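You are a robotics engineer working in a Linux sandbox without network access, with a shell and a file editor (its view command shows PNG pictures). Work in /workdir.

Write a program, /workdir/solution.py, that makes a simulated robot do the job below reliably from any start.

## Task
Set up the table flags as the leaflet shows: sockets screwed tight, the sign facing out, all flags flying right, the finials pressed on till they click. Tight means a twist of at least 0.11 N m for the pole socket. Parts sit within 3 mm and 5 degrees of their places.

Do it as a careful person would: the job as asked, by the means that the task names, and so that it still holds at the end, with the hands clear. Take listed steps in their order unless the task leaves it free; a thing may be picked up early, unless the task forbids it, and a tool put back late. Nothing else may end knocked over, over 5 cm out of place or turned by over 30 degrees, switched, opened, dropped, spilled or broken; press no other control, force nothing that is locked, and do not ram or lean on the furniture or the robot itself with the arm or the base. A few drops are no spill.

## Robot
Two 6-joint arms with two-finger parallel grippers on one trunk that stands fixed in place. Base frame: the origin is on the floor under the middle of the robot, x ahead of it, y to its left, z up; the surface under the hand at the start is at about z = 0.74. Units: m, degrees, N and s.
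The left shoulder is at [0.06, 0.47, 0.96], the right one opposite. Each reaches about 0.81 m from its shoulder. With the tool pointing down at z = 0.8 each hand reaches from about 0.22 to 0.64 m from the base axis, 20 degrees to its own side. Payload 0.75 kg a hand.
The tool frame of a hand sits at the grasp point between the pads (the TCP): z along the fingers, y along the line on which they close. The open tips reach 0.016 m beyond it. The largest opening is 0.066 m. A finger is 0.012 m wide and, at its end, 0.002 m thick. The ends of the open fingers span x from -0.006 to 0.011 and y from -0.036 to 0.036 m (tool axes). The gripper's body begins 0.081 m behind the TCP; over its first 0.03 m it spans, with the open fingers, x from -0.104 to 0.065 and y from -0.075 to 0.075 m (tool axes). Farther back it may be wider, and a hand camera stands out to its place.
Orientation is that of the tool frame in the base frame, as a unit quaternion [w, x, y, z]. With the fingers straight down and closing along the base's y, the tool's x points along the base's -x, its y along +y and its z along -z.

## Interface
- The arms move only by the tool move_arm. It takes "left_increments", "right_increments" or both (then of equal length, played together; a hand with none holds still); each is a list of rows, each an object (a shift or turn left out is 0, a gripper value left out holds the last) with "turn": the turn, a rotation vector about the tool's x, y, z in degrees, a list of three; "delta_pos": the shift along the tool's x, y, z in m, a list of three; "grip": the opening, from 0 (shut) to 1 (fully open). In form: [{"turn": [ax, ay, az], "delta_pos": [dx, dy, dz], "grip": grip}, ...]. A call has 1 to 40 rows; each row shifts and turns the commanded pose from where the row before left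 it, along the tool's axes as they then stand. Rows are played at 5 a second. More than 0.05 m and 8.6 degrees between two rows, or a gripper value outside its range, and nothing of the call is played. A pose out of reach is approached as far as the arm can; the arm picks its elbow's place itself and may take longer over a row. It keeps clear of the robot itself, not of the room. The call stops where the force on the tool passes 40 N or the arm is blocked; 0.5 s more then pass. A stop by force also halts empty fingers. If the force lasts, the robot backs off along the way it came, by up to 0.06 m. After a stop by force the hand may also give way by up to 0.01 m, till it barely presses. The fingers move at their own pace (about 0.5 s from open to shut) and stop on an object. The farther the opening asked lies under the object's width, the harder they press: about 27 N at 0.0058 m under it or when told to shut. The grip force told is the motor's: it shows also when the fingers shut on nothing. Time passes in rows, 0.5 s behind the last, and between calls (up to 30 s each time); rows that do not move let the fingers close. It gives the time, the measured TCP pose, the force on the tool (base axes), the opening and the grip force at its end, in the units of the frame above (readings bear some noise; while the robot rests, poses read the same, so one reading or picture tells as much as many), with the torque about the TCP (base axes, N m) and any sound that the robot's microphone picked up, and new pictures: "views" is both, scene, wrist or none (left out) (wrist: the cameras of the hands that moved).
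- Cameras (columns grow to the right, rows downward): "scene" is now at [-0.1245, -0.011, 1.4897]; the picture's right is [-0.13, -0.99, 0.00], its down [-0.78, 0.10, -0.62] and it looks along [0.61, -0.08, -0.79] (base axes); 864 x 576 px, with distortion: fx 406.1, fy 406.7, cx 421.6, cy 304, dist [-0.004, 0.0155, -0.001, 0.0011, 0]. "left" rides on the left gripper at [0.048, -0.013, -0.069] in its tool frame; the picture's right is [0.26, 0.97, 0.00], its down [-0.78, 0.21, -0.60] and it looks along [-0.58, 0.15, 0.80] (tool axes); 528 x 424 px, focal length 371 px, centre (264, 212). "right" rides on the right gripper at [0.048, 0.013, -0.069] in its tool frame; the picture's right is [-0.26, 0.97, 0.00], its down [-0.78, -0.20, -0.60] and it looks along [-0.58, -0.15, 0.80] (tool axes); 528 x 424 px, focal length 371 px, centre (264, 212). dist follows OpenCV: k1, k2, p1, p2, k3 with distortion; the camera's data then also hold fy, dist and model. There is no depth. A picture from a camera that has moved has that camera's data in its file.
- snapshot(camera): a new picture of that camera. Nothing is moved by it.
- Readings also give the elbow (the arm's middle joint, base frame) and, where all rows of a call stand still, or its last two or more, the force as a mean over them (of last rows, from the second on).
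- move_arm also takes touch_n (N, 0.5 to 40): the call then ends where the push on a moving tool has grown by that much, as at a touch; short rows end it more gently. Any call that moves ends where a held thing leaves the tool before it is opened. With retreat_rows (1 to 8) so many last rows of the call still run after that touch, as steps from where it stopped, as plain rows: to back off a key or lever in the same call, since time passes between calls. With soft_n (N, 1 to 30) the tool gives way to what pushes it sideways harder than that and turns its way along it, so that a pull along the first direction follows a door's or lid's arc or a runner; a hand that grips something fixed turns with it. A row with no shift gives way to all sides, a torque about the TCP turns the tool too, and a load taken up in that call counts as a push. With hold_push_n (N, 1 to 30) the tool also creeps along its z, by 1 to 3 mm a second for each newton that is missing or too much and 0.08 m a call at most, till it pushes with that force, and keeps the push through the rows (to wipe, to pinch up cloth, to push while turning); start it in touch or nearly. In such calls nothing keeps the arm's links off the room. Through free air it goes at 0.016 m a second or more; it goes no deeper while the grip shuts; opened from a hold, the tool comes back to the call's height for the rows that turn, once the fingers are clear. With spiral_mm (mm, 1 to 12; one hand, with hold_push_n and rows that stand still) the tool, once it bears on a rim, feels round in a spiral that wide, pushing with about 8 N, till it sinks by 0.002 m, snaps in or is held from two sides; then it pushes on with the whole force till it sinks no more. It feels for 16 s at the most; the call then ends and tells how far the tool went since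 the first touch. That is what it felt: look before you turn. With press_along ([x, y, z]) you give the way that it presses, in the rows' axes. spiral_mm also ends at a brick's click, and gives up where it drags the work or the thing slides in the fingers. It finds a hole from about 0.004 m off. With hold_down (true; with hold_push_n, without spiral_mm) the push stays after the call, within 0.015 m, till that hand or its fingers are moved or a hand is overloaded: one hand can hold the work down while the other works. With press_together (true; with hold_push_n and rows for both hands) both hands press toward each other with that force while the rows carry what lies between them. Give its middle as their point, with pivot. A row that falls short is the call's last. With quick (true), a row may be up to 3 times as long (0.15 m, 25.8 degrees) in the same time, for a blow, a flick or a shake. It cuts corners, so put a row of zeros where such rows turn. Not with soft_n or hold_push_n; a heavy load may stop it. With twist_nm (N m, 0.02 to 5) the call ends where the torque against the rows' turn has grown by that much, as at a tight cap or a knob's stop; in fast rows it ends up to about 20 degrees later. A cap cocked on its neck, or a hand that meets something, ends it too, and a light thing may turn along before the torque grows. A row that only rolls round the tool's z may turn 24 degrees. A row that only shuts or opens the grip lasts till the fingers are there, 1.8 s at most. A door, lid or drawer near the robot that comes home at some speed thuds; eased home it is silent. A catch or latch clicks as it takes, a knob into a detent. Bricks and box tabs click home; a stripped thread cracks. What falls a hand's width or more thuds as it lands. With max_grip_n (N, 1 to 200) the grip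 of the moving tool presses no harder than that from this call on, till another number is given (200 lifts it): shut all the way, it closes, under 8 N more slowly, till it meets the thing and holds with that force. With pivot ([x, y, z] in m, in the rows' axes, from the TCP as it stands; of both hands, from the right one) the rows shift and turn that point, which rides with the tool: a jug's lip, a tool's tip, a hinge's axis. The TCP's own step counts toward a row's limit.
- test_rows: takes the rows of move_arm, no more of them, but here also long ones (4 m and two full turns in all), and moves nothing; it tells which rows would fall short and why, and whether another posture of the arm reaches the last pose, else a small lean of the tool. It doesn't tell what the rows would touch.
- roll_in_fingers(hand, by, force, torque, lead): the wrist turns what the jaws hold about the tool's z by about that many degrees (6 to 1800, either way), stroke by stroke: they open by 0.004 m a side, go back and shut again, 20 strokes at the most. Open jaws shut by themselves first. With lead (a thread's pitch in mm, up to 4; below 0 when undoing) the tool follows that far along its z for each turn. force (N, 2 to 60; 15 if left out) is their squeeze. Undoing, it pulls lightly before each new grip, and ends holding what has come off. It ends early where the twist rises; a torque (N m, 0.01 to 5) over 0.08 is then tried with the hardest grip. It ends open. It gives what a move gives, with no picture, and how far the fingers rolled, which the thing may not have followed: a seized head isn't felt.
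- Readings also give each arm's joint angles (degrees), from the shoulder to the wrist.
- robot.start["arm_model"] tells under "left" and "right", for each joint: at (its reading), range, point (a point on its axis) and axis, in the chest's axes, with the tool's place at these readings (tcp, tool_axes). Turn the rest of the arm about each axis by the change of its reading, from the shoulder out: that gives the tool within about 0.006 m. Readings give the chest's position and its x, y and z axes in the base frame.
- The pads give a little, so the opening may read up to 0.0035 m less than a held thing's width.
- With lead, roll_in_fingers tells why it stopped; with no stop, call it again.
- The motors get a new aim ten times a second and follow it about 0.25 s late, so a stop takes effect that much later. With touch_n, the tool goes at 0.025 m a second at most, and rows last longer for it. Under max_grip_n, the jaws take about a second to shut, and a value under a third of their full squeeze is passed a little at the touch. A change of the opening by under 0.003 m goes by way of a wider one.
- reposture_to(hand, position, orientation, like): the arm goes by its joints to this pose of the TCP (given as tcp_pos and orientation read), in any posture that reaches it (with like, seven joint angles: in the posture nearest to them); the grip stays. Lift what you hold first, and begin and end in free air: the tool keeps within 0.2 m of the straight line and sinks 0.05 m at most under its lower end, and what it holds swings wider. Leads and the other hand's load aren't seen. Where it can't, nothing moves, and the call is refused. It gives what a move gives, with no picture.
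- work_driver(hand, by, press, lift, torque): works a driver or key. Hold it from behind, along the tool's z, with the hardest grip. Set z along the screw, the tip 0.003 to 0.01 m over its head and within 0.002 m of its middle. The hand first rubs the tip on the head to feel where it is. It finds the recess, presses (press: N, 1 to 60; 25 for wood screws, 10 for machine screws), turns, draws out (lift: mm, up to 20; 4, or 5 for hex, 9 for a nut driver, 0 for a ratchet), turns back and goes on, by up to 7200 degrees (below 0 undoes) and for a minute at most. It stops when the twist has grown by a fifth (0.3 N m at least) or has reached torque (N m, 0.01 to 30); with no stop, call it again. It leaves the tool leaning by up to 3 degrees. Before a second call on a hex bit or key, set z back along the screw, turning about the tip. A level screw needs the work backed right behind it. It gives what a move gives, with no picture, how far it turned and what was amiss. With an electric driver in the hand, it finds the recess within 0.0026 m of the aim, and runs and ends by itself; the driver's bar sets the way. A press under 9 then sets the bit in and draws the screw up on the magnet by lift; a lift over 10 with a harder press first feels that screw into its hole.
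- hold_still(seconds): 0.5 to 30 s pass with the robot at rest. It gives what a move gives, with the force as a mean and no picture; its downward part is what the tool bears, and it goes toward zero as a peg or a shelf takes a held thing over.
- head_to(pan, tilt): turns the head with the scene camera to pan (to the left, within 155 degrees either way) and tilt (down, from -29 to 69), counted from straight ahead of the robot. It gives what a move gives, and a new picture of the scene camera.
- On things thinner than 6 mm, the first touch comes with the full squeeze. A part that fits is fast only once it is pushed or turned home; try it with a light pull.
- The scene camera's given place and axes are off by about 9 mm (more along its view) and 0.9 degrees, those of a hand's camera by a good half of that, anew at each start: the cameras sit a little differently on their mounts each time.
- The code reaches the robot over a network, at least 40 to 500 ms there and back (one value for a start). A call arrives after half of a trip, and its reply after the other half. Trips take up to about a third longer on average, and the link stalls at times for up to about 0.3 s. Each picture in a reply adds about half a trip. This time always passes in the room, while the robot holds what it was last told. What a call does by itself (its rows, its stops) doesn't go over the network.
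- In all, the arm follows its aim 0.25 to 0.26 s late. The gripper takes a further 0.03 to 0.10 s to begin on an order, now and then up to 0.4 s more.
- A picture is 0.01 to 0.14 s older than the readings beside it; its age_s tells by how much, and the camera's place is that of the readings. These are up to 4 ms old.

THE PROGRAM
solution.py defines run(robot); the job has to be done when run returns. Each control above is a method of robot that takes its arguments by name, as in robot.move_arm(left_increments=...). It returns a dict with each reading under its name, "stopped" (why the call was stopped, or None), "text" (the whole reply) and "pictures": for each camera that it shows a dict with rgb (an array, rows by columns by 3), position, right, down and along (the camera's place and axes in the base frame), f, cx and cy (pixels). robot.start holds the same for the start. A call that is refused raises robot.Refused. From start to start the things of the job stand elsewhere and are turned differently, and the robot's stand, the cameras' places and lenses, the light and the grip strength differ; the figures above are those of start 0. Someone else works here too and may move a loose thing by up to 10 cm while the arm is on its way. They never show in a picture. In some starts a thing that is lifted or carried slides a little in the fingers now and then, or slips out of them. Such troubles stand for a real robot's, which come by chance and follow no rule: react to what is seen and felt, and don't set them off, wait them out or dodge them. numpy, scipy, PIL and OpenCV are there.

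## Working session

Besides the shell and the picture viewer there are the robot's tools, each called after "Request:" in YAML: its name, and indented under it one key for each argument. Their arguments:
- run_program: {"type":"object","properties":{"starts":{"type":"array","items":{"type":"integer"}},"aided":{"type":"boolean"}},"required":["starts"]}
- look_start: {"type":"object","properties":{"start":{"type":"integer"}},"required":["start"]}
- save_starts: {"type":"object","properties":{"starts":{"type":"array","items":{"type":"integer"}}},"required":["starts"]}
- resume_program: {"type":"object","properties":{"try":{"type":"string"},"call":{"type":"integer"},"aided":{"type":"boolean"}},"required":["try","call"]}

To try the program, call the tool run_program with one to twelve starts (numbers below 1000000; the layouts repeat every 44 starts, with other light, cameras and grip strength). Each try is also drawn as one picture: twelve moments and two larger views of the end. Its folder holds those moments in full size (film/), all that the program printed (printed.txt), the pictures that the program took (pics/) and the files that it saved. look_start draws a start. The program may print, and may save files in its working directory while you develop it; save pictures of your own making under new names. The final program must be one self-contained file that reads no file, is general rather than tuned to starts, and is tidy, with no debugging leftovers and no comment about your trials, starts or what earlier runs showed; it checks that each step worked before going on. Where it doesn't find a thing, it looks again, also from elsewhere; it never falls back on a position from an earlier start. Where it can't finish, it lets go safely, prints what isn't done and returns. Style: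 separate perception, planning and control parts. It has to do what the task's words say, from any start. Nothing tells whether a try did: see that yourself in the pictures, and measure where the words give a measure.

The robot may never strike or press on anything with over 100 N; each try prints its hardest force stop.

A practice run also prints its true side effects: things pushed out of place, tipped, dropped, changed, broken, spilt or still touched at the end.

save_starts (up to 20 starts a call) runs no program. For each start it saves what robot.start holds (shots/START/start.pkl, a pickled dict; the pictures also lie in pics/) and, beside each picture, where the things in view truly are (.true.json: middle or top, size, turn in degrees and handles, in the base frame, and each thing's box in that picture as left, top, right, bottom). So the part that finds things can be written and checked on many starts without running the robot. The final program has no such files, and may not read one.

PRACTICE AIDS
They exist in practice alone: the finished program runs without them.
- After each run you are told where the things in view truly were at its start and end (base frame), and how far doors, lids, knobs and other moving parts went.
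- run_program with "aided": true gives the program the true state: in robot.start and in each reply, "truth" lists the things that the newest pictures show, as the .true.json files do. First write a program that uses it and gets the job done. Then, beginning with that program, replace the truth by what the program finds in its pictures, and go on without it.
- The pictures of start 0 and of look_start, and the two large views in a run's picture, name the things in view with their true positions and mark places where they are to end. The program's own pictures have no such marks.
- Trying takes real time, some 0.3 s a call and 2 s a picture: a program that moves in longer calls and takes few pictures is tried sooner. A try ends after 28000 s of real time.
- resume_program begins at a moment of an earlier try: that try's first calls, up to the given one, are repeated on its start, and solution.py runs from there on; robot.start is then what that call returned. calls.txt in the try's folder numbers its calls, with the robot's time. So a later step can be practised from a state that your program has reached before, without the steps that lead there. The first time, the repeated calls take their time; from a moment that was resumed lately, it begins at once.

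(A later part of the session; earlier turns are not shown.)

```bash
cd /workdir; cat dev/p3_*.py dev/p3z*.py
```

```text
# ======================================================================================
# Planning
# ======================================================================================

JOINT_LOW = np.array([-170, -95, 20, -165, -100, -168]) * DEG
JOINT_HIGH = np.array([170, 67, 165, 165, 120, 168]) * DEG
JOINT_SAG = np.array([0, 1.08, 0.51, 0.45, 0.4, 0]) * DEG
JOINT_SLACK = np.array([0.26, 0, 0, 0.06, 0.06, 0.3]) * DEG
JOINT_LOADED_SLACK = np.array([0, 0.70, 0.39, 0, 0, 0]) * DEG
JOINT_STIFFNESS = np.array([50, 265, 227, 10, 37, 10.0])
ROBOT_DECK = np.array([(-1, -1, 0), (0.19, 1, 0.835)])
UPPER_ARM, FOREARM, HAND_LENGTH = np.array([0.0596, 0, 0.3]), 0.3, 0.1997


def grip_axes(heading, lean):
    """Tool axes for fingers that close level and lean from straight down toward the heading."""
    return turn_z(heading) @ turn_y(-lean) @ np.diag([-1.0, 1.0, -1.0])


class Linkage:
    """The nominal kinematics of one arm in the robot's base frame."""

    def __init__(self, side):
        self.sign = -1 if side == 'left' else 1
        self.shoulder = np.array([0.06, -0.47 * self.sign, 0.96])

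    def chain(self, q):
        """The tool's pose, a point on each joint's axis, and these axes."""
        waist = turn_z(self.sign * q[0])
        fore = waist @ turn_y(q[1] + q[2])
        rolled = fore @ turn_z(self.sign * q[3])
        tool = rolled @ turn_y(q[4]) @ turn_z(self.sign * q[5])
        elbow = self.shoulder + waist @ turn_y(q[1]) @ UPPER_ARM
        wrist = elbow + FOREARM * fore[:, 2]
        points = np.array([self.shoulder, self.shoulder, elbow, wrist, wrist, wrist])
        axes = np.array([self.sign * UP, waist[:, 1], waist[:, 1], self.sign * fore[:, 2], rolled[:, 1],
                         self.sign * tool[:, 2]])
        return pose(wrist + HAND_LENGTH * tool[:, 2], tool), points, axes

    def tool(self, q):
        return self.chain(q)[0]

    def jacobian(self, q, point=(0, 0, 0)):
        """The shift of a point on the tool and the tool's turn, in base axes, for each joint's turn."""
        tool, points, axes = self.chain(q)
        return np.r_[np.cross(axes, carry(tool, point) - points).T, axes.T]

    def levers(self, q):
        """Roughly, how hard the arm's weight turns each joint."""
        tool, points, axes = self.chain(q)
        middle = points[3] + 0.1 * tool[:3, 2]
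        return np.cross(middle - points, -UP)[:, None].dot(axes.T)[np.arange(6), 0, np.arange(6)] / [1, .5, .3, .1, .1, 1]

    def joints(self, tool):
        """Joint angles for a tool pose, or None where the wrist is out of reach."""
        wrist = tool[:3, 3] - HAND_LENGTH * tool[:3, 2] - self.shoulder
        upper, crook = np.linalg.norm(UPPER_ARM), np.arctan2(UPPER_ARM[0], UPPER_ARM[2])
        cosine = (wrist @ wrist - upper ** 2 - FOREARM ** 2) / (2 * upper * FOREARM)
        if abs(cosine) > 1:
            return None
        bend, waist = np.arccos(cosine), np.arctan2(wrist[1], wrist[0])
        rise = (np.arctan2(np.hypot(wrist[0], wrist[1]), wrist[2])
                - np.arctan2(FOREARM * np.sin(bend), upper + FOREARM * cosine))
        rest = (turn_z(waist) @ turn_y(rise + bend)).T @ tool[:3, :3]
        return np.array([self.sign * waist, rise - crook, bend + crook, self.sign * np.arctan2(rest[1, 2], rest[0, 2]),
                         np.arccos(np.clip(rest[2, 2], -1, 1)), self.sign * np.arctan2(rest[2, 1], -rest[2, 0])])


class Calibration:
    """Learns from the hand's pictures where the tool truly is for given joint readings.

    A Kalman filter over the base's place, the joints' zeros, their sag and play, and a
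    remainder that holds only near the posture of the last picture.
    """
    BASE, ZERO, SAG, PLAY, REST = (slice(k, k + 6) for k in range(0, 30, 6))
    REST_SPREAD = spread(1.0, 0.35)
    PICTURE_SPREAD = spread(0.35, 0.15)

    def __init__(self, linkage, base):
        self.linkage, self.base = linkage, base
        self.state = np.zeros(30)
        deviations = np.r_[[0.010] * 3, [0.006, 0.006, 0.012], np.array([1.2, 1.2, 1.5, 2.5, 2.5, 2.5]) * DEG,
                           np.array([0, 0.5, 0.5, 0.5, 0.5, 0]) * DEG, np.array([0.1, 0.1, 0.1, 0.3, 0.3, 0.3]) * DEG]
        self.covariance = np.diag(np.r_[deviations ** 2, np.diag(self.REST_SPREAD)])
        self.anchor = np.zeros(6)

    def _nearness(self, q):
        return np.exp(-0.5 * np.sum(((q - self.anchor) / ([0.3] * 3 + [0.7] * 3)) ** 2))

    def _bend(self, state, q, drift):
        return state[self.ZERO] + state[self.SAG] * self.linkage.levers(q) + state[self.PLAY] * drift

    def true_tool(self, q, drift, state=None):
        state = self.state if state is None else state
        return (from_twist(state[self.BASE]) @ self.base @ self.linkage.tool(q + self._bend(state, q, drift))
                @ from_twist(state[self.REST] * self._nearness(q)))

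    def joints(self, tool, drift=0.0):
        """The joint readings at which the tool truly has this pose, or None."""
        goal = inverse(from_twist(self.state[self.BASE]) @ self.base) @ tool
        q = self.linkage.joints(goal)
        for _ in range(2):
            if q is None:
                return None
            true = self.linkage.joints(goal @ from_twist(-self.state[self.REST] * self._nearness(q)))
            q = None if true is None else true - self._bend(self.state, q, drift)
        return q

    def predict(self, q, drift):
        """Moves the remainder to this posture; gives the tool's pose and its covariance."""
        fade = np.ones(30)
        fade[self.REST] = self._nearness(q)
        self.state *= fade
        self.covariance *= np.outer(fade, fade)
        self.covariance[self.REST, self.REST] += (1 - fade[-1] ** 2) * self.REST_SPREAD
        self.anchor = q
        tool = self.true_tool(q, drift)
        self.effect = np.array([to_twist(inverse(tool) @ self.true_tool(q, drift, self.state + 1e-5 * axis))
                                for axis in np.eye(30)]).T / 1e-5
        return tool, self.effect @ self.covariance @ self.effect.T + self.PICTURE_SPREAD

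    def loosen(self):
        """Allows for the plinth having crept, since all places are reckoned from it."""
        self.covariance[self.BASE, self.BASE] += spread(np.array([2.0, 2.0, 0]), np.array([0, 0, 0.5]))

    def correct(self, error, before, after):
        """Takes in that a picture moved the predicted pose by error and shrank its covariance."""
        gain = self.covariance @ self.effect.T @ np.linalg.inv(before)
        self.state += gain @ error
        self.covariance -= gain @ (before - after) @ gain.T


def between(start, goal, count):
    """Poses on the straight way from start to goal, without the start."""
    swing = Rotation.from_matrix(goal[:3, :3] @ start[:3, :3].T).as_rotvec()
    return [pose(start[:3, 3] + share * (goal[:3, 3] - start[:3, 3]), turn(share * swing) @ start[:3, :3])
            for share in np.arange(1, count + 1) / count]


def gap(a, b):
    """Distance and angle between two poses."""
    twist = to_twist(inverse(a) @ b)
    return np.linalg.norm(twist[:3]), np.linalg.norm(twist[3:])


def hand_beads(opening):
    finger = FINGER_BEADS + [0, opening / 2, 0, 0]
    return np.r_[finger, finger * [1, -1, 1, 1], BODY_BEADS]


def strain(q):
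    """Grows near the arm's full stretch, the wrist's dead point and the joints' ends."""
    beyond = np.array([(55 * DEG - q[2]) / 20, (30 * DEG - q[4]) / 15, (q[4] - 95 * DEG) / 20, (abs(q[3]) - 90 * DEG) / 50,
                       (abs(q[5]) - 120 * DEG) / 35, (q[2] - 145 * DEG) / 15, (34 * DEG - q[2]) / 6]) / DEG
    return np.sum(np.maximum(beyond, 0) ** 2) + 0.05 * (q[3] ** 2 + q[5] ** 2)


def crowding(clearance):
    return np.inf if clearance < 0.001 else 3 * max(0, 1 - clearance / 0.012) ** 2


class Space:
    """Tells which postures and ways are free for one arm, with its hand and load as given.

    Whim adds chance to the costs, so that a step that has failed is tried in another way.
    """
    chance = np.random.default_rng(0)

    def __init__(self, calibration, moving, obstacles, whim=0.0):
        self.calibration, self.moving, self.obstacles, self.whim = calibration, moving, obstacles, whim
        self.boxes = np.r_[FURNITURE, [ROBOT_DECK + calibration.base[:3, 3]]]

    def posture(self, tool):
        """Joint readings for a tool pose, or None if it is out of range or near the wrist's dead point."""
        q = self.calibration.joints(tool)
        if q is None or (q < JOINT_LOW).any() or (q > JOINT_HIGH).any() or q[4] < 10 * DEG:
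            return None
        return q

    def spheres(self, q):
        tool = self.calibration.true_tool(q, 0.0)
        nominal, joints, _ = self.calibration.linkage.chain(q)
        elbow, wrist = carry(tool @ inverse(nominal), joints[2:4])
        return np.r_[carry_beads(tool, self.moving), np.c_[np.linspace(wrist, elbow, 7), np.full(7, 0.035)]]

    def clearance(self, q):
        spheres = self.spheres(q)
        centres, radii = spheres[:, :3], spheres[:, 3:]
        beyond = np.maximum(self.boxes[:, 0] - centres[:, None], centres[:, None] - self.boxes[:, 1])
        to_boxes = np.linalg.norm(np.maximum(beyond, 0), axis=-1) + np.minimum(beyond.max(-1), 0)
        to_beads = cdist(centres, self.obstacles[:, :3]) - self.obstacles[:, 3]
        return min((to_boxes - radii).min(), (to_beads - radii).min())

    def easiest(self, choices, dislike=lambda run: 0.0, keep=0.0):
        """Of several runs of tool poses, the one with the most ease and room beyond keep: (cost, run)."""
        rated = []
        for run in choices:
            postures = list(takewhile(lambda q: q is not None, map(self.posture, run)))
            if len(postures) == len(run):
                cost = max(map(strain, postures)) + dislike(run) + self.whim * self.chance.random()
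                rated.append((cost, postures, run))
        best = np.inf, None
        for cost, postures, run in sorted(rated, key=lambda entry: entry[0]):
            if cost < best[0]:
                cost += crowding(min(map(self.clearance, postures)) - keep)
                best = min(best, (cost, run), key=lambda entry: entry[0])
        return best

    def steps(self, start, goal, length, angle):
        """Evenly spaced postures from start to goal, without the start."""
        linkage = self.calibration.linkage
        sweep = [linkage.tool(q) for q in np.linspace(start, goal, 7)]
        shift, swing = 6 * np.max([gap(a, b) for a, b in zip(sweep, sweep[1:])], axis=0)
        count = int(max(shift / length, swing / angle, np.abs(goal - start).max() / (1.5 * angle))) + 1
        return list(np.linspace(start, goal, count + 1)[1:])

    def route(self, start, goal, margin=0.02):
        """Postures to pass on the way from start to goal, the goal included, or None."""
        ends = [(self.calibration.true_tool(q, 0.0), self.clearance(q)) for q in (start, goal)]
        known = {}

        def free(a, b):
            key = (a.tobytes(), b.tobytes())
            if key not in known:
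                known[key] = all(self.clearance(q) > needed(q) for q in self.steps(a, b, 0.012, 5 * DEG))
            return known[key]

        def needed(q):
            place = self.calibration.true_tool(q, 0.0)[:3, 3]
            return min([margin] + [0.7 * room - 0.001 + 0.1 * np.linalg.norm(place - tool[:3, 3]) for tool, room in ends])

        def lifted(tool):
            back = unit((carry(self.calibration.base, self.calibration.linkage.shoulder) - tool[:3, 3]) * [1, 1, 0])
            offsets = [rise * UP + pull * back for rise in (0, 0.05, 0.1, 0.17, 0.25) for pull in (0, 0.07, 0.15)]
            postures = [self.posture(shifted(tool, offset)) for offset in offsets[1:]]
            return [[]] + [[q] for q in postures if q is not None]

        ways = [[start] + a + b + [goal] for a in lifted(ends[0][0]) for b in lifted(ends[1][0])]
        for way in sorted(ways, key=lambda way: len(way) * 0.1 + np.abs(np.diff(way, axis=0))[:, :3].sum()):
            if all(free(a, b) for a, b in zip(way, way[1:])):
                return way[1:]
        return None


PAD = np.array([0.003, 0.0, 0.006])
STAND_OFF = 0.045
OPENING = {'socket': 0.040, 'finial': 0.036, 'pole': 0.030, 'flag': 0.034, 'sign': 0.024}


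@dataclass(eq=False)
class Grasp:
    """A way to hold a part: the part's pose in the tool's frame, and how much it is disliked."""
    in_hand: np.ndarray
    cost: float


def grasp(height, lean, cost=0.0, heading=0, aside=0, short=0, shallow=0):
    """The pads meet at this height on the part, or short of it; in mm and degrees, and in the part's axes."""
    axes = grip_axes(heading * DEG, lean * DEG)
    spot = np.array([0, aside, height]) - turn_z(heading * DEG)[:, 0] * short - axes[:, 2] * shallow
    return Grasp(inverse(pose(spot * MM - axes @ PAD, axes)), cost)


FITTING_GRASPS = {
    'socket': ([grasp(29, lean, (lean / 50) ** 2) for lean in range(0, 71, 10)]
               + [grasp(29, lean, 0.5 + (lean / 50) ** 2, shallow=4) for lean in (50, 60, 70)]),
    'finial': ([grasp(20.4, lean, ((lean - 35) / 40) ** 2) for lean in range(10, 91, 10)]
               + [grasp(20.4, lean, 0.5 + ((lean - 35) / 40) ** 2, shallow=4.5) for lean in range(40, 91, 10)]),
    'pole': [grasp(52, lean, ((lean - 50) / 30) ** 2) for lean in (50, 60, 70)],
    'flag': ([grasp(height, lean, ((lean - 50) / 40) ** 2 + (off / 45) ** 4, -90 + off, short=abs(off) / 13)
              for height, lean in ((30, 40), (30, 50), (35, 60), (45, 70)) for off in (-30, -15, 0, 15, 30, 40)]
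             + [grasp(height, lean, cost + (off / 15) ** 2, 90 + off) for off in (-10, 0)
                for height, lean, cost in ((60, 10, 0.5), (60, 20, 0.5), (60, 30, 0.5), (62, 39, 1.5))]),
    'sign': [grasp(24, lean, (lean / 50) ** 2 + (aside / 50) ** 2, 90 * side, -aside * side)
             for lean in (0, 15, 30, 45) for side in (1, -1) for aside in (0, 20, 40)],
}
ODD_LEANS = (-110, -90, -70, -50, -40, -30, -20, 80, 100)
PASSING_GRASPS = {
    'socket': FITTING_GRASPS['socket'] + [grasp(29, lean, 1 + abs(lean) / 70, shallow=4) for lean in ODD_LEANS],
    'finial': FITTING_GRASPS['finial'] + [grasp(20.4, lean, 1 + abs(lean) / 70, shallow=4.5)
                                          for lean in ODD_LEANS + (-140, -125, 115, 130, 145)],
    'pole': [grasp(height, lean, ((lean - 50) / 40) ** 2) for height in (130, 155) for lean in (30, 45, 60, 75, 90)],
    'flag': [grasp(58, lean, 0.0, 90, -80) for lean in (0, 15, 30, 45)],
    'sign': FITTING_GRASPS['sign'],
}


def on_cloth(kind, in_hand):
    return kind == 'flag' and carry(inverse(in_hand), PAD)[1] < -0.03


def tool_poses(kind, where, in_hand):
    """The tool's poses, with the fingers closing level, that hold a part at this pose."""
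    spins = np.arange(0, 360, 10) * DEG if kind in ROUND else [0.0]
    tools = [where @ pose(rotation=turn_z(angle)) @ inverse(in_hand) for angle in spins]
    return [tool for tool in tools if abs(tool[2, 1]) < 0.09 or kind not in ROUND]


def backed(tool, distance=STAND_OFF):
    return tool @ pose([0, 0, -distance])


def visit(space, kind, where, rise, in_hand, keep=0.0):
    """The easiest way to take or leave a part that goes up by rise: (cost, tool pose, raised tool pose).

    A flag turns on its pole, so high up it may fly another way.
    """
    def moved(tool, swing, height):
        return shifted(where, height * UP) @ pose(rotation=turn_z(swing * DEG)) @ inverse(where) @ tool

    swings = range(-45, 46, 15) if kind == 'flag' and rise > HEIGHT[kind] else [0]
    runs = ([tool, backed(tool), moved(tool, swing, rise)] + [moved(tool, swing, 0.0)] * bool(swing)
            for tool in tool_poses(kind, where, in_hand) for swing in swings)
    cost, run = space.easiest(runs, lambda run: gap(run[0], run[2])[1], keep)
    return (cost, run[0], run[2]) if run else (cost, None, None)


def viewpoint(space, mount, spot, slope, width=0.0, across=None):
    """A tool pose whose camera has a clear sight of a spot and so much round it: (cost, pose).

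    The camera looks down at about the given slope and, if it can, at right angles to across.
    """
    def aimed(heading, lean, distance):
        axes = grip_axes(heading * DEG, lean * DEG)
        ray = axes @ mount[:3, :3] @ unit([0, -0.28 if width else -0.12, 1])
        return [pose(spot - distance * ray - axes @ mount[:3, 3], axes)]

    def dislike(run):
        line = carry(run[0], mount[:3, 3]) - spot
        distance, ray = np.linalg.norm(line), unit(line)
        sight = spot + np.arange(0.03, distance, 0.008)[:, None] * ray
        blocked = (cdist(sight, space.obstacles[:, :3]) - space.obstacles[:, 3]).min() < 0.005
        skew = 0.0 if across is None else ray @ unit(across * [1, 1, 0])
        return (5 * blocked + 6 * skew ** 2 + 6 * (np.arcsin(ray[2]) - slope) ** 2
                + ((distance - 0.13 - 0.45 * width) / 0.12) ** 2)

    choices = (aimed(*entry) for entry in product(range(-100, 101, 10), range(-20, 71, 15), (0.14, 0.18, 0.23, 0.29)))
    cost, run = space.easiest(choices, dislike, keep=0.012)
    return cost, run and run[0]


def outward(hand, spot):
    """The heading from a hand's shoulder to a spot."""
    away = spot - carry(hand.calibration.base, hand.linkage.shoulder)
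    return np.arctan2(away[1], away[0])


def calibration_poses(hand):
    """Unlike tool poses from which the plinth is in full view, the farthest first."""
    sign = hand.linkage.sign
    for aside, slope, width, heading in ((0.02, 50, 0.35, 10), (0.06, 70, 0.2, 50), (0.04, 40, 0.15, 25)):
        spot, across = np.array([0.06, -sign * aside, PLINTH_Z]), turn_z(sign * heading * DEG)[:, 1]
        tool = viewpoint(hand.space(FULL_OPENING), hand.mount, spot, slope * DEG, width, across)[1]
        if tool is not None:
            yield tool


@dataclass
class Arc:
    """The headings between which a hand can turn a socket, and the one that points away from its shoulder."""
    merit: float = -np.inf
    hand: object = None
    lean: float = 0.0
    low: float = 0.0
    high: float = 0.0
    outward: float = 0.0


def neck_grasp(lean):
    return grasp(28, lean)


def base_grasp(lean):
    """The fingertips on a socket's base, with their lowest corner just clear of the plinth."""
    return grasp(2.4 + 3.9 * np.cos(lean * DEG) + 6.4 * np.sin(lean * DEG), lean, shallow=5)


def widest_arc(hand, socket):
    space, best = hand.space(0.030, ignore=[socket, hand.other]), Arc()
    away = outward(hand, socket.foot)
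    headings = away + np.arange(-100, 101, 5) * DEG
    for lean in range(0, 71, 10):
        tools = [pose(socket.foot, turn_z(heading)) @ inverse(neck_grasp(lean).in_hand) for heading in headings]
        free = [space.easiest([[tool]])[0] < 3 + space.whim for tool in tools]
        for is_free, group in groupby(zip(free, headings), key=lambda entry: entry[0]):
            run = [heading for _, heading in group]
            if is_free and len(run) > 4:
                merit = run[-1] - run[0] - 0.7 * lean * DEG
                best = max(best, Arc(merit, hand, lean, run[0], run[-1], away), key=lambda arc: arc.merit)
    return best


LIFT = 0.035
# Once a part is held, a way may pass this much closer to things than a plan would.
LENIENCE = 0.003


@dataclass
class Carry:
    """How a part gets to its place: the hand that takes it and, if it must be gripped anew, where and how."""
    cost: float = np.inf
    hand: object = None
    hold: Grasp = None
    station: np.ndarray = None
    next_holds: dict = None


def stations(part, base, parts, lying=False):
    """Poses between the two arms at which a part can be gripped anew: on the board, or in the air."""
    middle = base[1, 3]
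    if part.kind not in SET_DOWN:
        return [pose([base[0, 3] + x, middle + y, z], turn_z(yaw * DEG)) for x, y, z in
                product((0.24, 0.30), (-0.06, 0, 0.06), (0.86,)) for yaw in ((0,) if part.kind in ROUND else (-20, 0, 20))]
    spots = [np.array([x, middle + y, BOARD_Z]) for x, y in product((-0.125, -0.085, -0.045), (-0.1, -0.05, 0, 0.05, 0.1, 0.2))]
    others = np.concatenate([FIXED_BEADS] + [carry_beads(other.pose, BEADS[other.kind]) for other in parts if other is not part])
    spots = [spot for spot in spots if cdist([spot], others[:, :3]).min() > 0.045]
    if lying:
        return [shifted(rest, spot) for spot in spots[::2] for rest, _ in resting_poses(part.kind)[1::2]]
    return [pose(spot) for spot in spots]


def grasp_costs(space, kind, grasps, where, rise):
    """The cost of each grasp that can take or leave a part at this pose."""
    costs = {hold: visit(space, kind, where, rise, hold.in_hand)[0] for hold in grasps}
    return {hold: cost for hold, cost in costs.items() if np.isfinite(cost)}


def best_grasp(space, kind, costs, where, rise):
    """Of grasps with their costs so far, the best that also serves at this pose: (cost, grasp, tool pose)."""
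    best = np.inf, None, None
    for hold in sorted(costs, key=lambda hold: costs[hold] + hold.cost):
        if costs[hold] + hold.cost < best[0]:
            cost, tool, _ = visit(space, kind, where, rise, hold.in_hand)
            best = min(best, (costs[hold] + hold.cost + cost, hold, tool), key=lambda entry: entry[0])
    return best


def plan_passing(part, giver, taker, next_holds, extra, limit, lying=False):
    """The easiest way, if it costs under limit, for the giver to bring a part to where the taker gets one of these holds."""
    kind, best = part.kind, Carry(limit)
    least = extra + min((cost + hold.cost for hold, cost in next_holds.items()), default=np.inf)
    if least >= limit or taker.load is part and taker is not giver:
        return Carry()
    space, lift = giver.space(OPENING[kind], ignore=[part, giver.other]), LIFT if kind in SET_DOWN else 0.0
    if giver.load is part:
        picks = {Grasp(giver.in_hand, 0.0): 0.0}
    else:
        picks = grasp_costs(space, kind, PASSING_GRASPS[kind], part.pose, LIFT)
    for station in stations(part, giver.calibration.base, giver.parts, lying):
        first, hold, tool = best_grasp(space, kind, picks, station, lift)
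        if first + least < best.cost:
            there = [] if kind in SET_DOWN else [giver.spheres(tool), giver.spheres(backed(tool))]
            second = best_grasp(taker.space(OPENING[kind], ignore=[part, taker.other], also=there), kind, next_holds, station, lift)[0]
            best = min(best, Carry(first + extra + second, giver, hold, station, next_holds), key=lambda way: way.cost)
    return best if best.hand else Carry()


def plan_carry(hands, part, seat, rise):
    """The easiest way to bring a part, loose or held, to a seat that it goes down into from rise above."""
    kind, best = part.kind, Carry()
    holder = next((hand for hand in hands if hand.load is part), None)
    spaces = {hand: hand.space(OPENING[kind], ignore=[part, hand.other]) for hand in hands}
    if holder and not on_cloth(kind, holder.in_hand):
        if np.isfinite(visit(spaces[holder], kind, seat, rise, holder.in_hand, -LENIENCE)[0]):
            return Carry(0.0, holder)
    fits = {hand: grasp_costs(spaces[hand], kind, FITTING_GRASPS[kind], seat, rise) for hand in hands}
    for hand in [] if holder else hands:
        cost, hold, _ = best_grasp(spaces[hand], kind, fits[hand], part.pose, LIFT)
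        best = min(best, Carry(cost, hand, hold), key=lambda way: way.cost)
    pairs = [(giver, taker) for giver, taker in product(hands, hands) if giver is not taker or kind in SET_DOWN]
    detours = [(giver, taker, fits[taker], 2.0, False) for giver, taker in pairs]
    if kind in SET_DOWN and not part.upright:
        detours += [(giver, taker, fits[taker], 4.0, True) for giver, taker in pairs]
    if kind not in SET_DOWN and holder:
        detours += [(holder, holder.other, dict.fromkeys(FITTING_GRASPS[kind] + PASSING_GRASPS[kind], 0.0), 30.0, False)]
    for giver, taker, next_holds, extra, lying in detours:
        best = min(best, plan_passing(part, giver, taker, next_holds, extra, best.cost, lying), key=lambda way: way.cost)
    return best


def plan_swing(hands, flag):
    """The hand and tool pose with which a flag on its pole is best turned to fly to the right."""
    best = np.inf, None, None
    upright = flag.pose @ pose(rotation=turn_z(-yaw_of(flag.pose)))
    for hand in hands:
        space = hand.space(OPENING['flag'], ignore=[flag, hand.other])
        costs = grasp_costs(space, 'flag', FITTING_GRASPS['flag'], upright, 0.0)
        cost, _, tool = best_grasp(space, 'flag', costs, flag.pose, 0.0)
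        best = min(best, (cost, hand, tool), key=lambda entry: entry[0])
    return best[1:]
```

```bash
cd /workdir; cat dev/p4*.py
```

```text
# ======================================================================================
# Control
# ======================================================================================

TRIM_RATE = np.array([0.3, 0.3, 0.3, 0.2, 0.2, 0.2])


class Setback(Exception):
    """A step did not work out; the job may try it again."""


class Lost(Setback):
    """A part is not where it was thought to be, and has to be found anew."""


class Servo:
    """Moves one soft arm by joint angles, allowing for the weight and friction that hold each joint back."""

    def __init__(self, robot, side):
        self.robot, self.side, self.linkage = robot, side, Linkage(side)
        self.read(robot.start)
        self.command, self.command_known = self.q, False
        self.drift, self.trim = np.zeros(6), np.zeros((2, 6))
        self.heard_snap = False

    def read(self, reply):
        self.reply = reply
        w, x, y, z = reply[self.side + '_orientation']
        self.told = pose(reply[self.side + '_tcp_pos'], Rotation.from_quat([x, y, z, w]).as_matrix())
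        angles = np.delete(reply[self.side + '_joint angles'], 2) * DEG
        miss = self.told[:3, 3] - self.linkage.tool(angles)[:3, 3]
        self.q = angles + np.linalg.lstsq(self.linkage.jacobian(angles)[:3], miss, rcond=0.05)[0]
        self.opening = reply[self.side + '_opening']
        self.force = np.array(reply[self.side + '_ft_force'])

    def lead(self, q, way):
        """How far each joint's aim must lie from its reading for it to turn this way, or to rest."""
        levers = self.linkage.levers(q)
        slack = JOINT_SLACK + JOINT_LOADED_SLACK * np.abs(levers)
        return -JOINT_SAG * levers + way * slack + np.select([way < 0, way > 0], self.trim, self.trim.mean(0))

    def rows_to(self, aims):
        """The rows that take the command through these joint aims."""
        rows, last = [], self.linkage.tool(self.command)
        for aim in map(self.linkage.tool, aims):
            shift, swing = gap(last, aim)
            for now in between(last, aim, int(max(shift / 0.048, swing / (8.4 * DEG))) + 1):
                step = to_twist(inverse(last) @ now)
                rows.append({'delta_pos': step[:3].tolist(), 'turn': (step[3:] / DEG).tolist()})
                last = now
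        return rows

    def take_in(self, reply):
        before = self.q
        self.read(reply)
        self.drift = np.clip(self.drift + (self.q - before) / (0.4 * DEG), -1, 1)
        self.heard_snap |= bool(re.search(r'heard:.*(snap|click)', reply['text']))
        if re.search('now the measured one|out of reach', reply['text']):
            self.command, self.command_known = self.q, False

    def play(self, aims=(), opening=None, **options):
        """Sets the opening, if one is given, then goes through the aims. False if a twist limit ended it."""
        rows = [] if opening is None else [{'grip': float(np.clip(opening / FULL_OPENING, 0, 1))}]
        rows = rows + self.rows_to(aims) or [{}]
        self.command = aims[-1] if len(aims) else self.command
        for first in range(0, len(rows), 40):
            self.take_in(self.robot.move_arm(**{self.side + '_increments': rows[first:first + 40]}, **options))
            stopped = self.reply['stopped']
            if stopped and 'torque grew' in self.reply['text']:
                return False
            if stopped or 'out of reach' in self.reply['text']:
                raise Setback(f'the {self.side} arm was stopped: {stopped or "out of reach"}')
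        return True

    def anchor(self):
        """Rows count from the commanded pose, which is not told; this sets it outright."""
        aim = self.command if self.command_known else self.q + self.lead(self.q, np.zeros(6))
        tool = self.linkage.tool(aim)
        with suppress(self.robot.Refused):
            self.take_in(self.robot.reposture_to(
                hand=self.side, position=tool[:3, 3].tolist(), like=np.insert(aim / DEG, 2, 0).tolist(),
                orientation=np.roll(Rotation.from_matrix(tool[:3, :3]).as_quat(), 1).tolist()))
            self.command, self.command_known = aim, True

    def follow(self, path, bend=0.0, free=True, exact=False, **options):
        """Goes through joint readings. bend is what a push takes; in free air the friction is learned.

        The motors ignore the last millimetre of a move; an exact one ends in a small roll that wakes them.
        """
        if not self.command_known:
            self.anchor()
        aims, last, way = [], self.q, np.zeros(6)
        for q in path:
            way = np.where(np.abs(q - last) > 0.01 * DEG, np.sign(q - last), way)
            aims.append(q + self.lead(q, way) + bend)
            last = q
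        if exact:
            aims.insert(-1, aims[-1] + np.array([0, 0, 0, 0, 0, -1.2 * DEG * (way[5] or 1)]))
        if not self.play(aims, **options):
            return False
        if free:
            short = np.clip(last - self.q, -0.4 * DEG, 0.4 * DEG) * (way != 0) * TRIM_RATE
            self.trim = np.clip(0.98 * self.trim + short * np.where([way < 0, way > 0], 1.0, 0.5), -DEG, DEG)
        return True


class Hand(Servo):
    """One arm with its gripper and camera. It takes and gives true poses."""

    def __init__(self, robot, side, base, parts):
        super().__init__(robot, side)
        self.calibration, self.parts = Calibration(self.linkage, base), parts
        self.mount = inverse(self.told) @ View(robot.start['pictures'][side]).told
        self.home = base @ pose([0.30, -0.40 * self.linkage.sign, 1.08], grip_axes(0.3 * self.linkage.sign, 0))
        self.other, self.load, self.in_hand, self.load_width, self.whim = None, None, None, 0.0, 0.0

    @property
    def tool(self):
        return self.calibration.true_tool(self.q, self.drift)

    @property
    def held(self):
        return self.tool @ self.in_hand

    def take_in(self, reply):
        super().take_in(reply)
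        if self.load and ('left the tool' in (reply['stopped'] or '') or self.opening < 0.6 * self.load_width - 0.0006):
            part, self.load, self.command, self.command_known = self.load, None, self.q, False
            raise Lost(f'the {part.kind} slipped out of the {self.side} hand')
        if self.load:
            self.load.pose = self.held

    def spheres(self, tool=None):
        """The room that this arm takes, now or with the tool at a given pose; the robot wants a margin round its links."""
        q = self.q if tool is None else self.calibration.joints(tool)
        spheres = Space(self.calibration, hand_beads(self.opening), None).spheres(q)
        spheres[spheres[:, 3] > 0.03, 3] += 0.018
        return spheres

    def space(self, opening=None, ignore=(), loaded=False, also=()):
        """The free space for this hand, bare or with its load."""
        moving = hand_beads(self.opening if opening is None else opening)
        if loaded and self.load:
            moving = np.r_[moving, carry_beads(self.in_hand, BEADS[self.load.kind])]
        obstacles = [carry_beads(part.pose, BEADS[part.kind]) for part in self.parts
                     if part is not self.load and part not in ignore]
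        if self.other not in ignore:
            obstacles.append(self.other.spheres())
        return Space(self.calibration, moving, np.concatenate([FIXED_BEADS, *obstacles, *also]), self.whim)

    # ---- moving ----

    def postures(self, tools):
        """Joint readings for a run of tool poses."""
        path, drift, last = [], self.drift, self.q
        for tool in tools:
            q = self.calibration.joints(tool, drift)
            if q is None or np.abs(q - last).max() > 40 * DEG:
                raise Setback(f'the {self.side} arm cannot follow a straight way')
            drift = np.clip(drift + (q - last) / (0.4 * DEG), -1, 1)
            path.append(q)
            last = q
        return path

    def slide(self, goal, step=0.012, **options):
        """Moves the tool on a straight line."""
        shift, swing = gap(self.tool, goal)
        count = int(max(shift / step, swing / (6 * DEG))) + 1
        return self.follow(self.postures(between(self.tool, goal, count)), **options)

    def nudge(self, goal, point, push=0.0, exact=True, **options):
        """One small move that puts a point of the tool over its place, and may push it down.

        The big joints stick and land coarsely, so small errors are left to the wrist.
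        """
        tool, effect = self.tool, self.linkage.jacobian(self.q, point)
        error = np.r_[carry(goal, point) - carry(tool, point), to_twist(goal @ inverse(tool))[3:]]
        care = 1 / np.array([0.25 * MM, 0.25 * MM, 1.5 * MM, 0.7 * DEG, 0.7 * DEG, 0.7 * DEG])
        used = np.ones(6, bool)
        for _ in range(2):
            rows = effect * used * care[:, None]
            step = np.linalg.solve(rows.T @ rows + np.eye(6) / (4 * DEG) ** 2, rows.T @ (error * care))
            used = np.abs(step) >= np.array([0.15, 0.18, 0.22, 0, 0, 0]) * DEG
        count = int(np.linalg.norm(error[:3]) / 0.004) + 1
        path = list(np.linspace(self.q, self.q + step, count + 1)[1:])
        return self.follow(path, bend=-push * effect[2] / JOINT_STIFFNESS, exact=exact, **options)

    def settle(self, goal, point=PAD, tolerance=0.001, angle=1.5 * DEG, rounds=4):
        """Corrects the tool's pose till a point that rides with it is over its place."""
        for _ in range(rounds):
            miss = carry(goal, point) - carry(self.tool, point)
            if np.hypot(*miss[:2]) < tolerance and abs(miss[2]) < 0.002 and gap(self.tool, goal)[1] < angle:
                return
            self.nudge(goal, point)

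    def travel(self, goal, opening=None):
        """Goes round whatever is in the way to a pose in free air."""
        space = self.space(max(self.opening, opening or 0), loaded=True)
        target = space.posture(goal)
        way = None if target is None else space.route(self.q, target) or space.route(self.q, target, margin=0.006)
        if way is None:
            raise Setback(f'the {self.side} hand has no free way')
        for q in way:
            self.follow(space.steps(self.q, q, 0.03, 7.5 * DEG), opening=opening)
            opening = None
        self.anchor()

    def go_home(self):
        if gap(self.tool, self.home)[0] > 0.03:
            self.travel(self.home)

    def grip(self, opening, force=200):
        self.play(opening=opening, max_grip_n=force)

    # ---- looking ----

    def finger_solids(self):
        return fingers(self.opening) + fingers(self.opening, KNUCKLE)

    def picture(self):
        """A picture from the hand at rest, with the fingers of both hands as its covers."""
        self.play(views='wrist')
        view = View(self.reply['pictures'][self.side])
        view.pose = self.tool @ self.mount
        view.covers = ([solid.at(inverse(self.mount)) for solid in self.finger_solids()]
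                       + [solid.at(inverse(view.pose) @ self.other.tool) for solid in self.other.finger_solids()])
        return view

    def find_mount(self):
        """Measures the camera's place on the hand from the fingers in its pictures."""
        sights = []
        for opening in (0.046, FULL_OPENING):
            self.grip(opening)
            view = self.picture()
            view.covers = []
            sights.insert(0, Sight(view, [[finger] for finger in fingers(self.opening)], inverse(self.mount)))
        fit = fit_pose(sights, np.eye(4), seen_from(self.mount, spread(np.array([3.5, 3.5, 6]), 0.35)), tries=6)
        if fit.support > 0.45:
            self.mount = inverse(fit.pose) @ self.mount
        return fit

    def landmarks(self, with_board):
        groups = [PLINTH, SLOT_RIM] + [part.solids() for part in self.parts if part.fitted and part.kind == 'socket']
        groups += [[STUD[0].at(pose(stud))] for stud in STUDS
                   if not any(np.linalg.norm(part.foot - stud) < 0.03 for part in self.parts)]
        return groups + ([BOARD] + [[solid] for solid in WOODWORK] if with_board else [])

    def find_load(self, view):
        """How the load sits in the fingers; where it fits badly, it may have slid or swung in them."""
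        sight = sight_of(view, self.load.kind, self.in_hand, inverse(self.mount))
        pads = inverse(self.in_hand) @ pose(PAD)
        fit = fit_pose([sight], self.in_hand, seen_from(pads, spread(np.array([2, 0.8, 2]), np.array([1.5, 3, 1.5]))))
        if fit.support < 0.6:
            wide = seen_from(pads, spread(np.array([5, 0.8, 5]), np.array([2, 9, 2])))
            fit = max(fit, fit_pose([sight], self.in_hand, wide, tries=6), key=lambda fit: fit.score)
        return fit

    def look(self, with_board=False):
        """Takes a picture, and measures in it how the load sits and where the hand is by the plinth."""
        view = self.picture()
        if self.load:
            view.load_fit = self.find_load(view)
            if view.load_fit.good:
                self.in_hand = view.load_fit.pose
            view.covers += [solid.at(inverse(self.mount) @ self.in_hand) for solid in SHAPES[self.load.kind]]
        tool, view.doubt = self.calibration.predict(self.q, self.drift)
        raised = [part for part in self.parts if part.foot[2] > PLINTH_Z - 0.005 and part is not self.load]
        screens = [solid for part in raised if not (part.fitted and part.kind == 'socket') for solid in part.solids()]
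        view.fit = fit_pose([Sight(view.behind(screens), self.landmarks(with_board), inverse(self.mount))],
                            inverse(tool), seen_from(tool, view.doubt))
        if view.fit.support > 0.45 and view.fit.points > 40:
            before, view.doubt = view.doubt, seen_from(inverse(tool), view.fit.covariance)
            self.calibration.correct(to_twist(inverse(tool) @ inverse(view.fit.pose)), before, view.doubt)
        view.pose = self.tool @ self.mount
        if self.load:
            self.load.pose = self.held
        return view

    def find(self, view, kind, guess, doubt):
        """Fits a part near a guessed pose in one of this hand's pictures."""
        doubt = doubt + seen_from(inverse(guess) @ self.tool, view.doubt)
        view = view.behind([solid for part in self.parts for solid in part.solids()
                            if part.fitted and np.linalg.norm((part.foot - guess[:3, 3])[:2]) > 0.03])
        return fit_pose([sight_of(view, kind, guess, inverse(view.pose))], guess, doubt)
```

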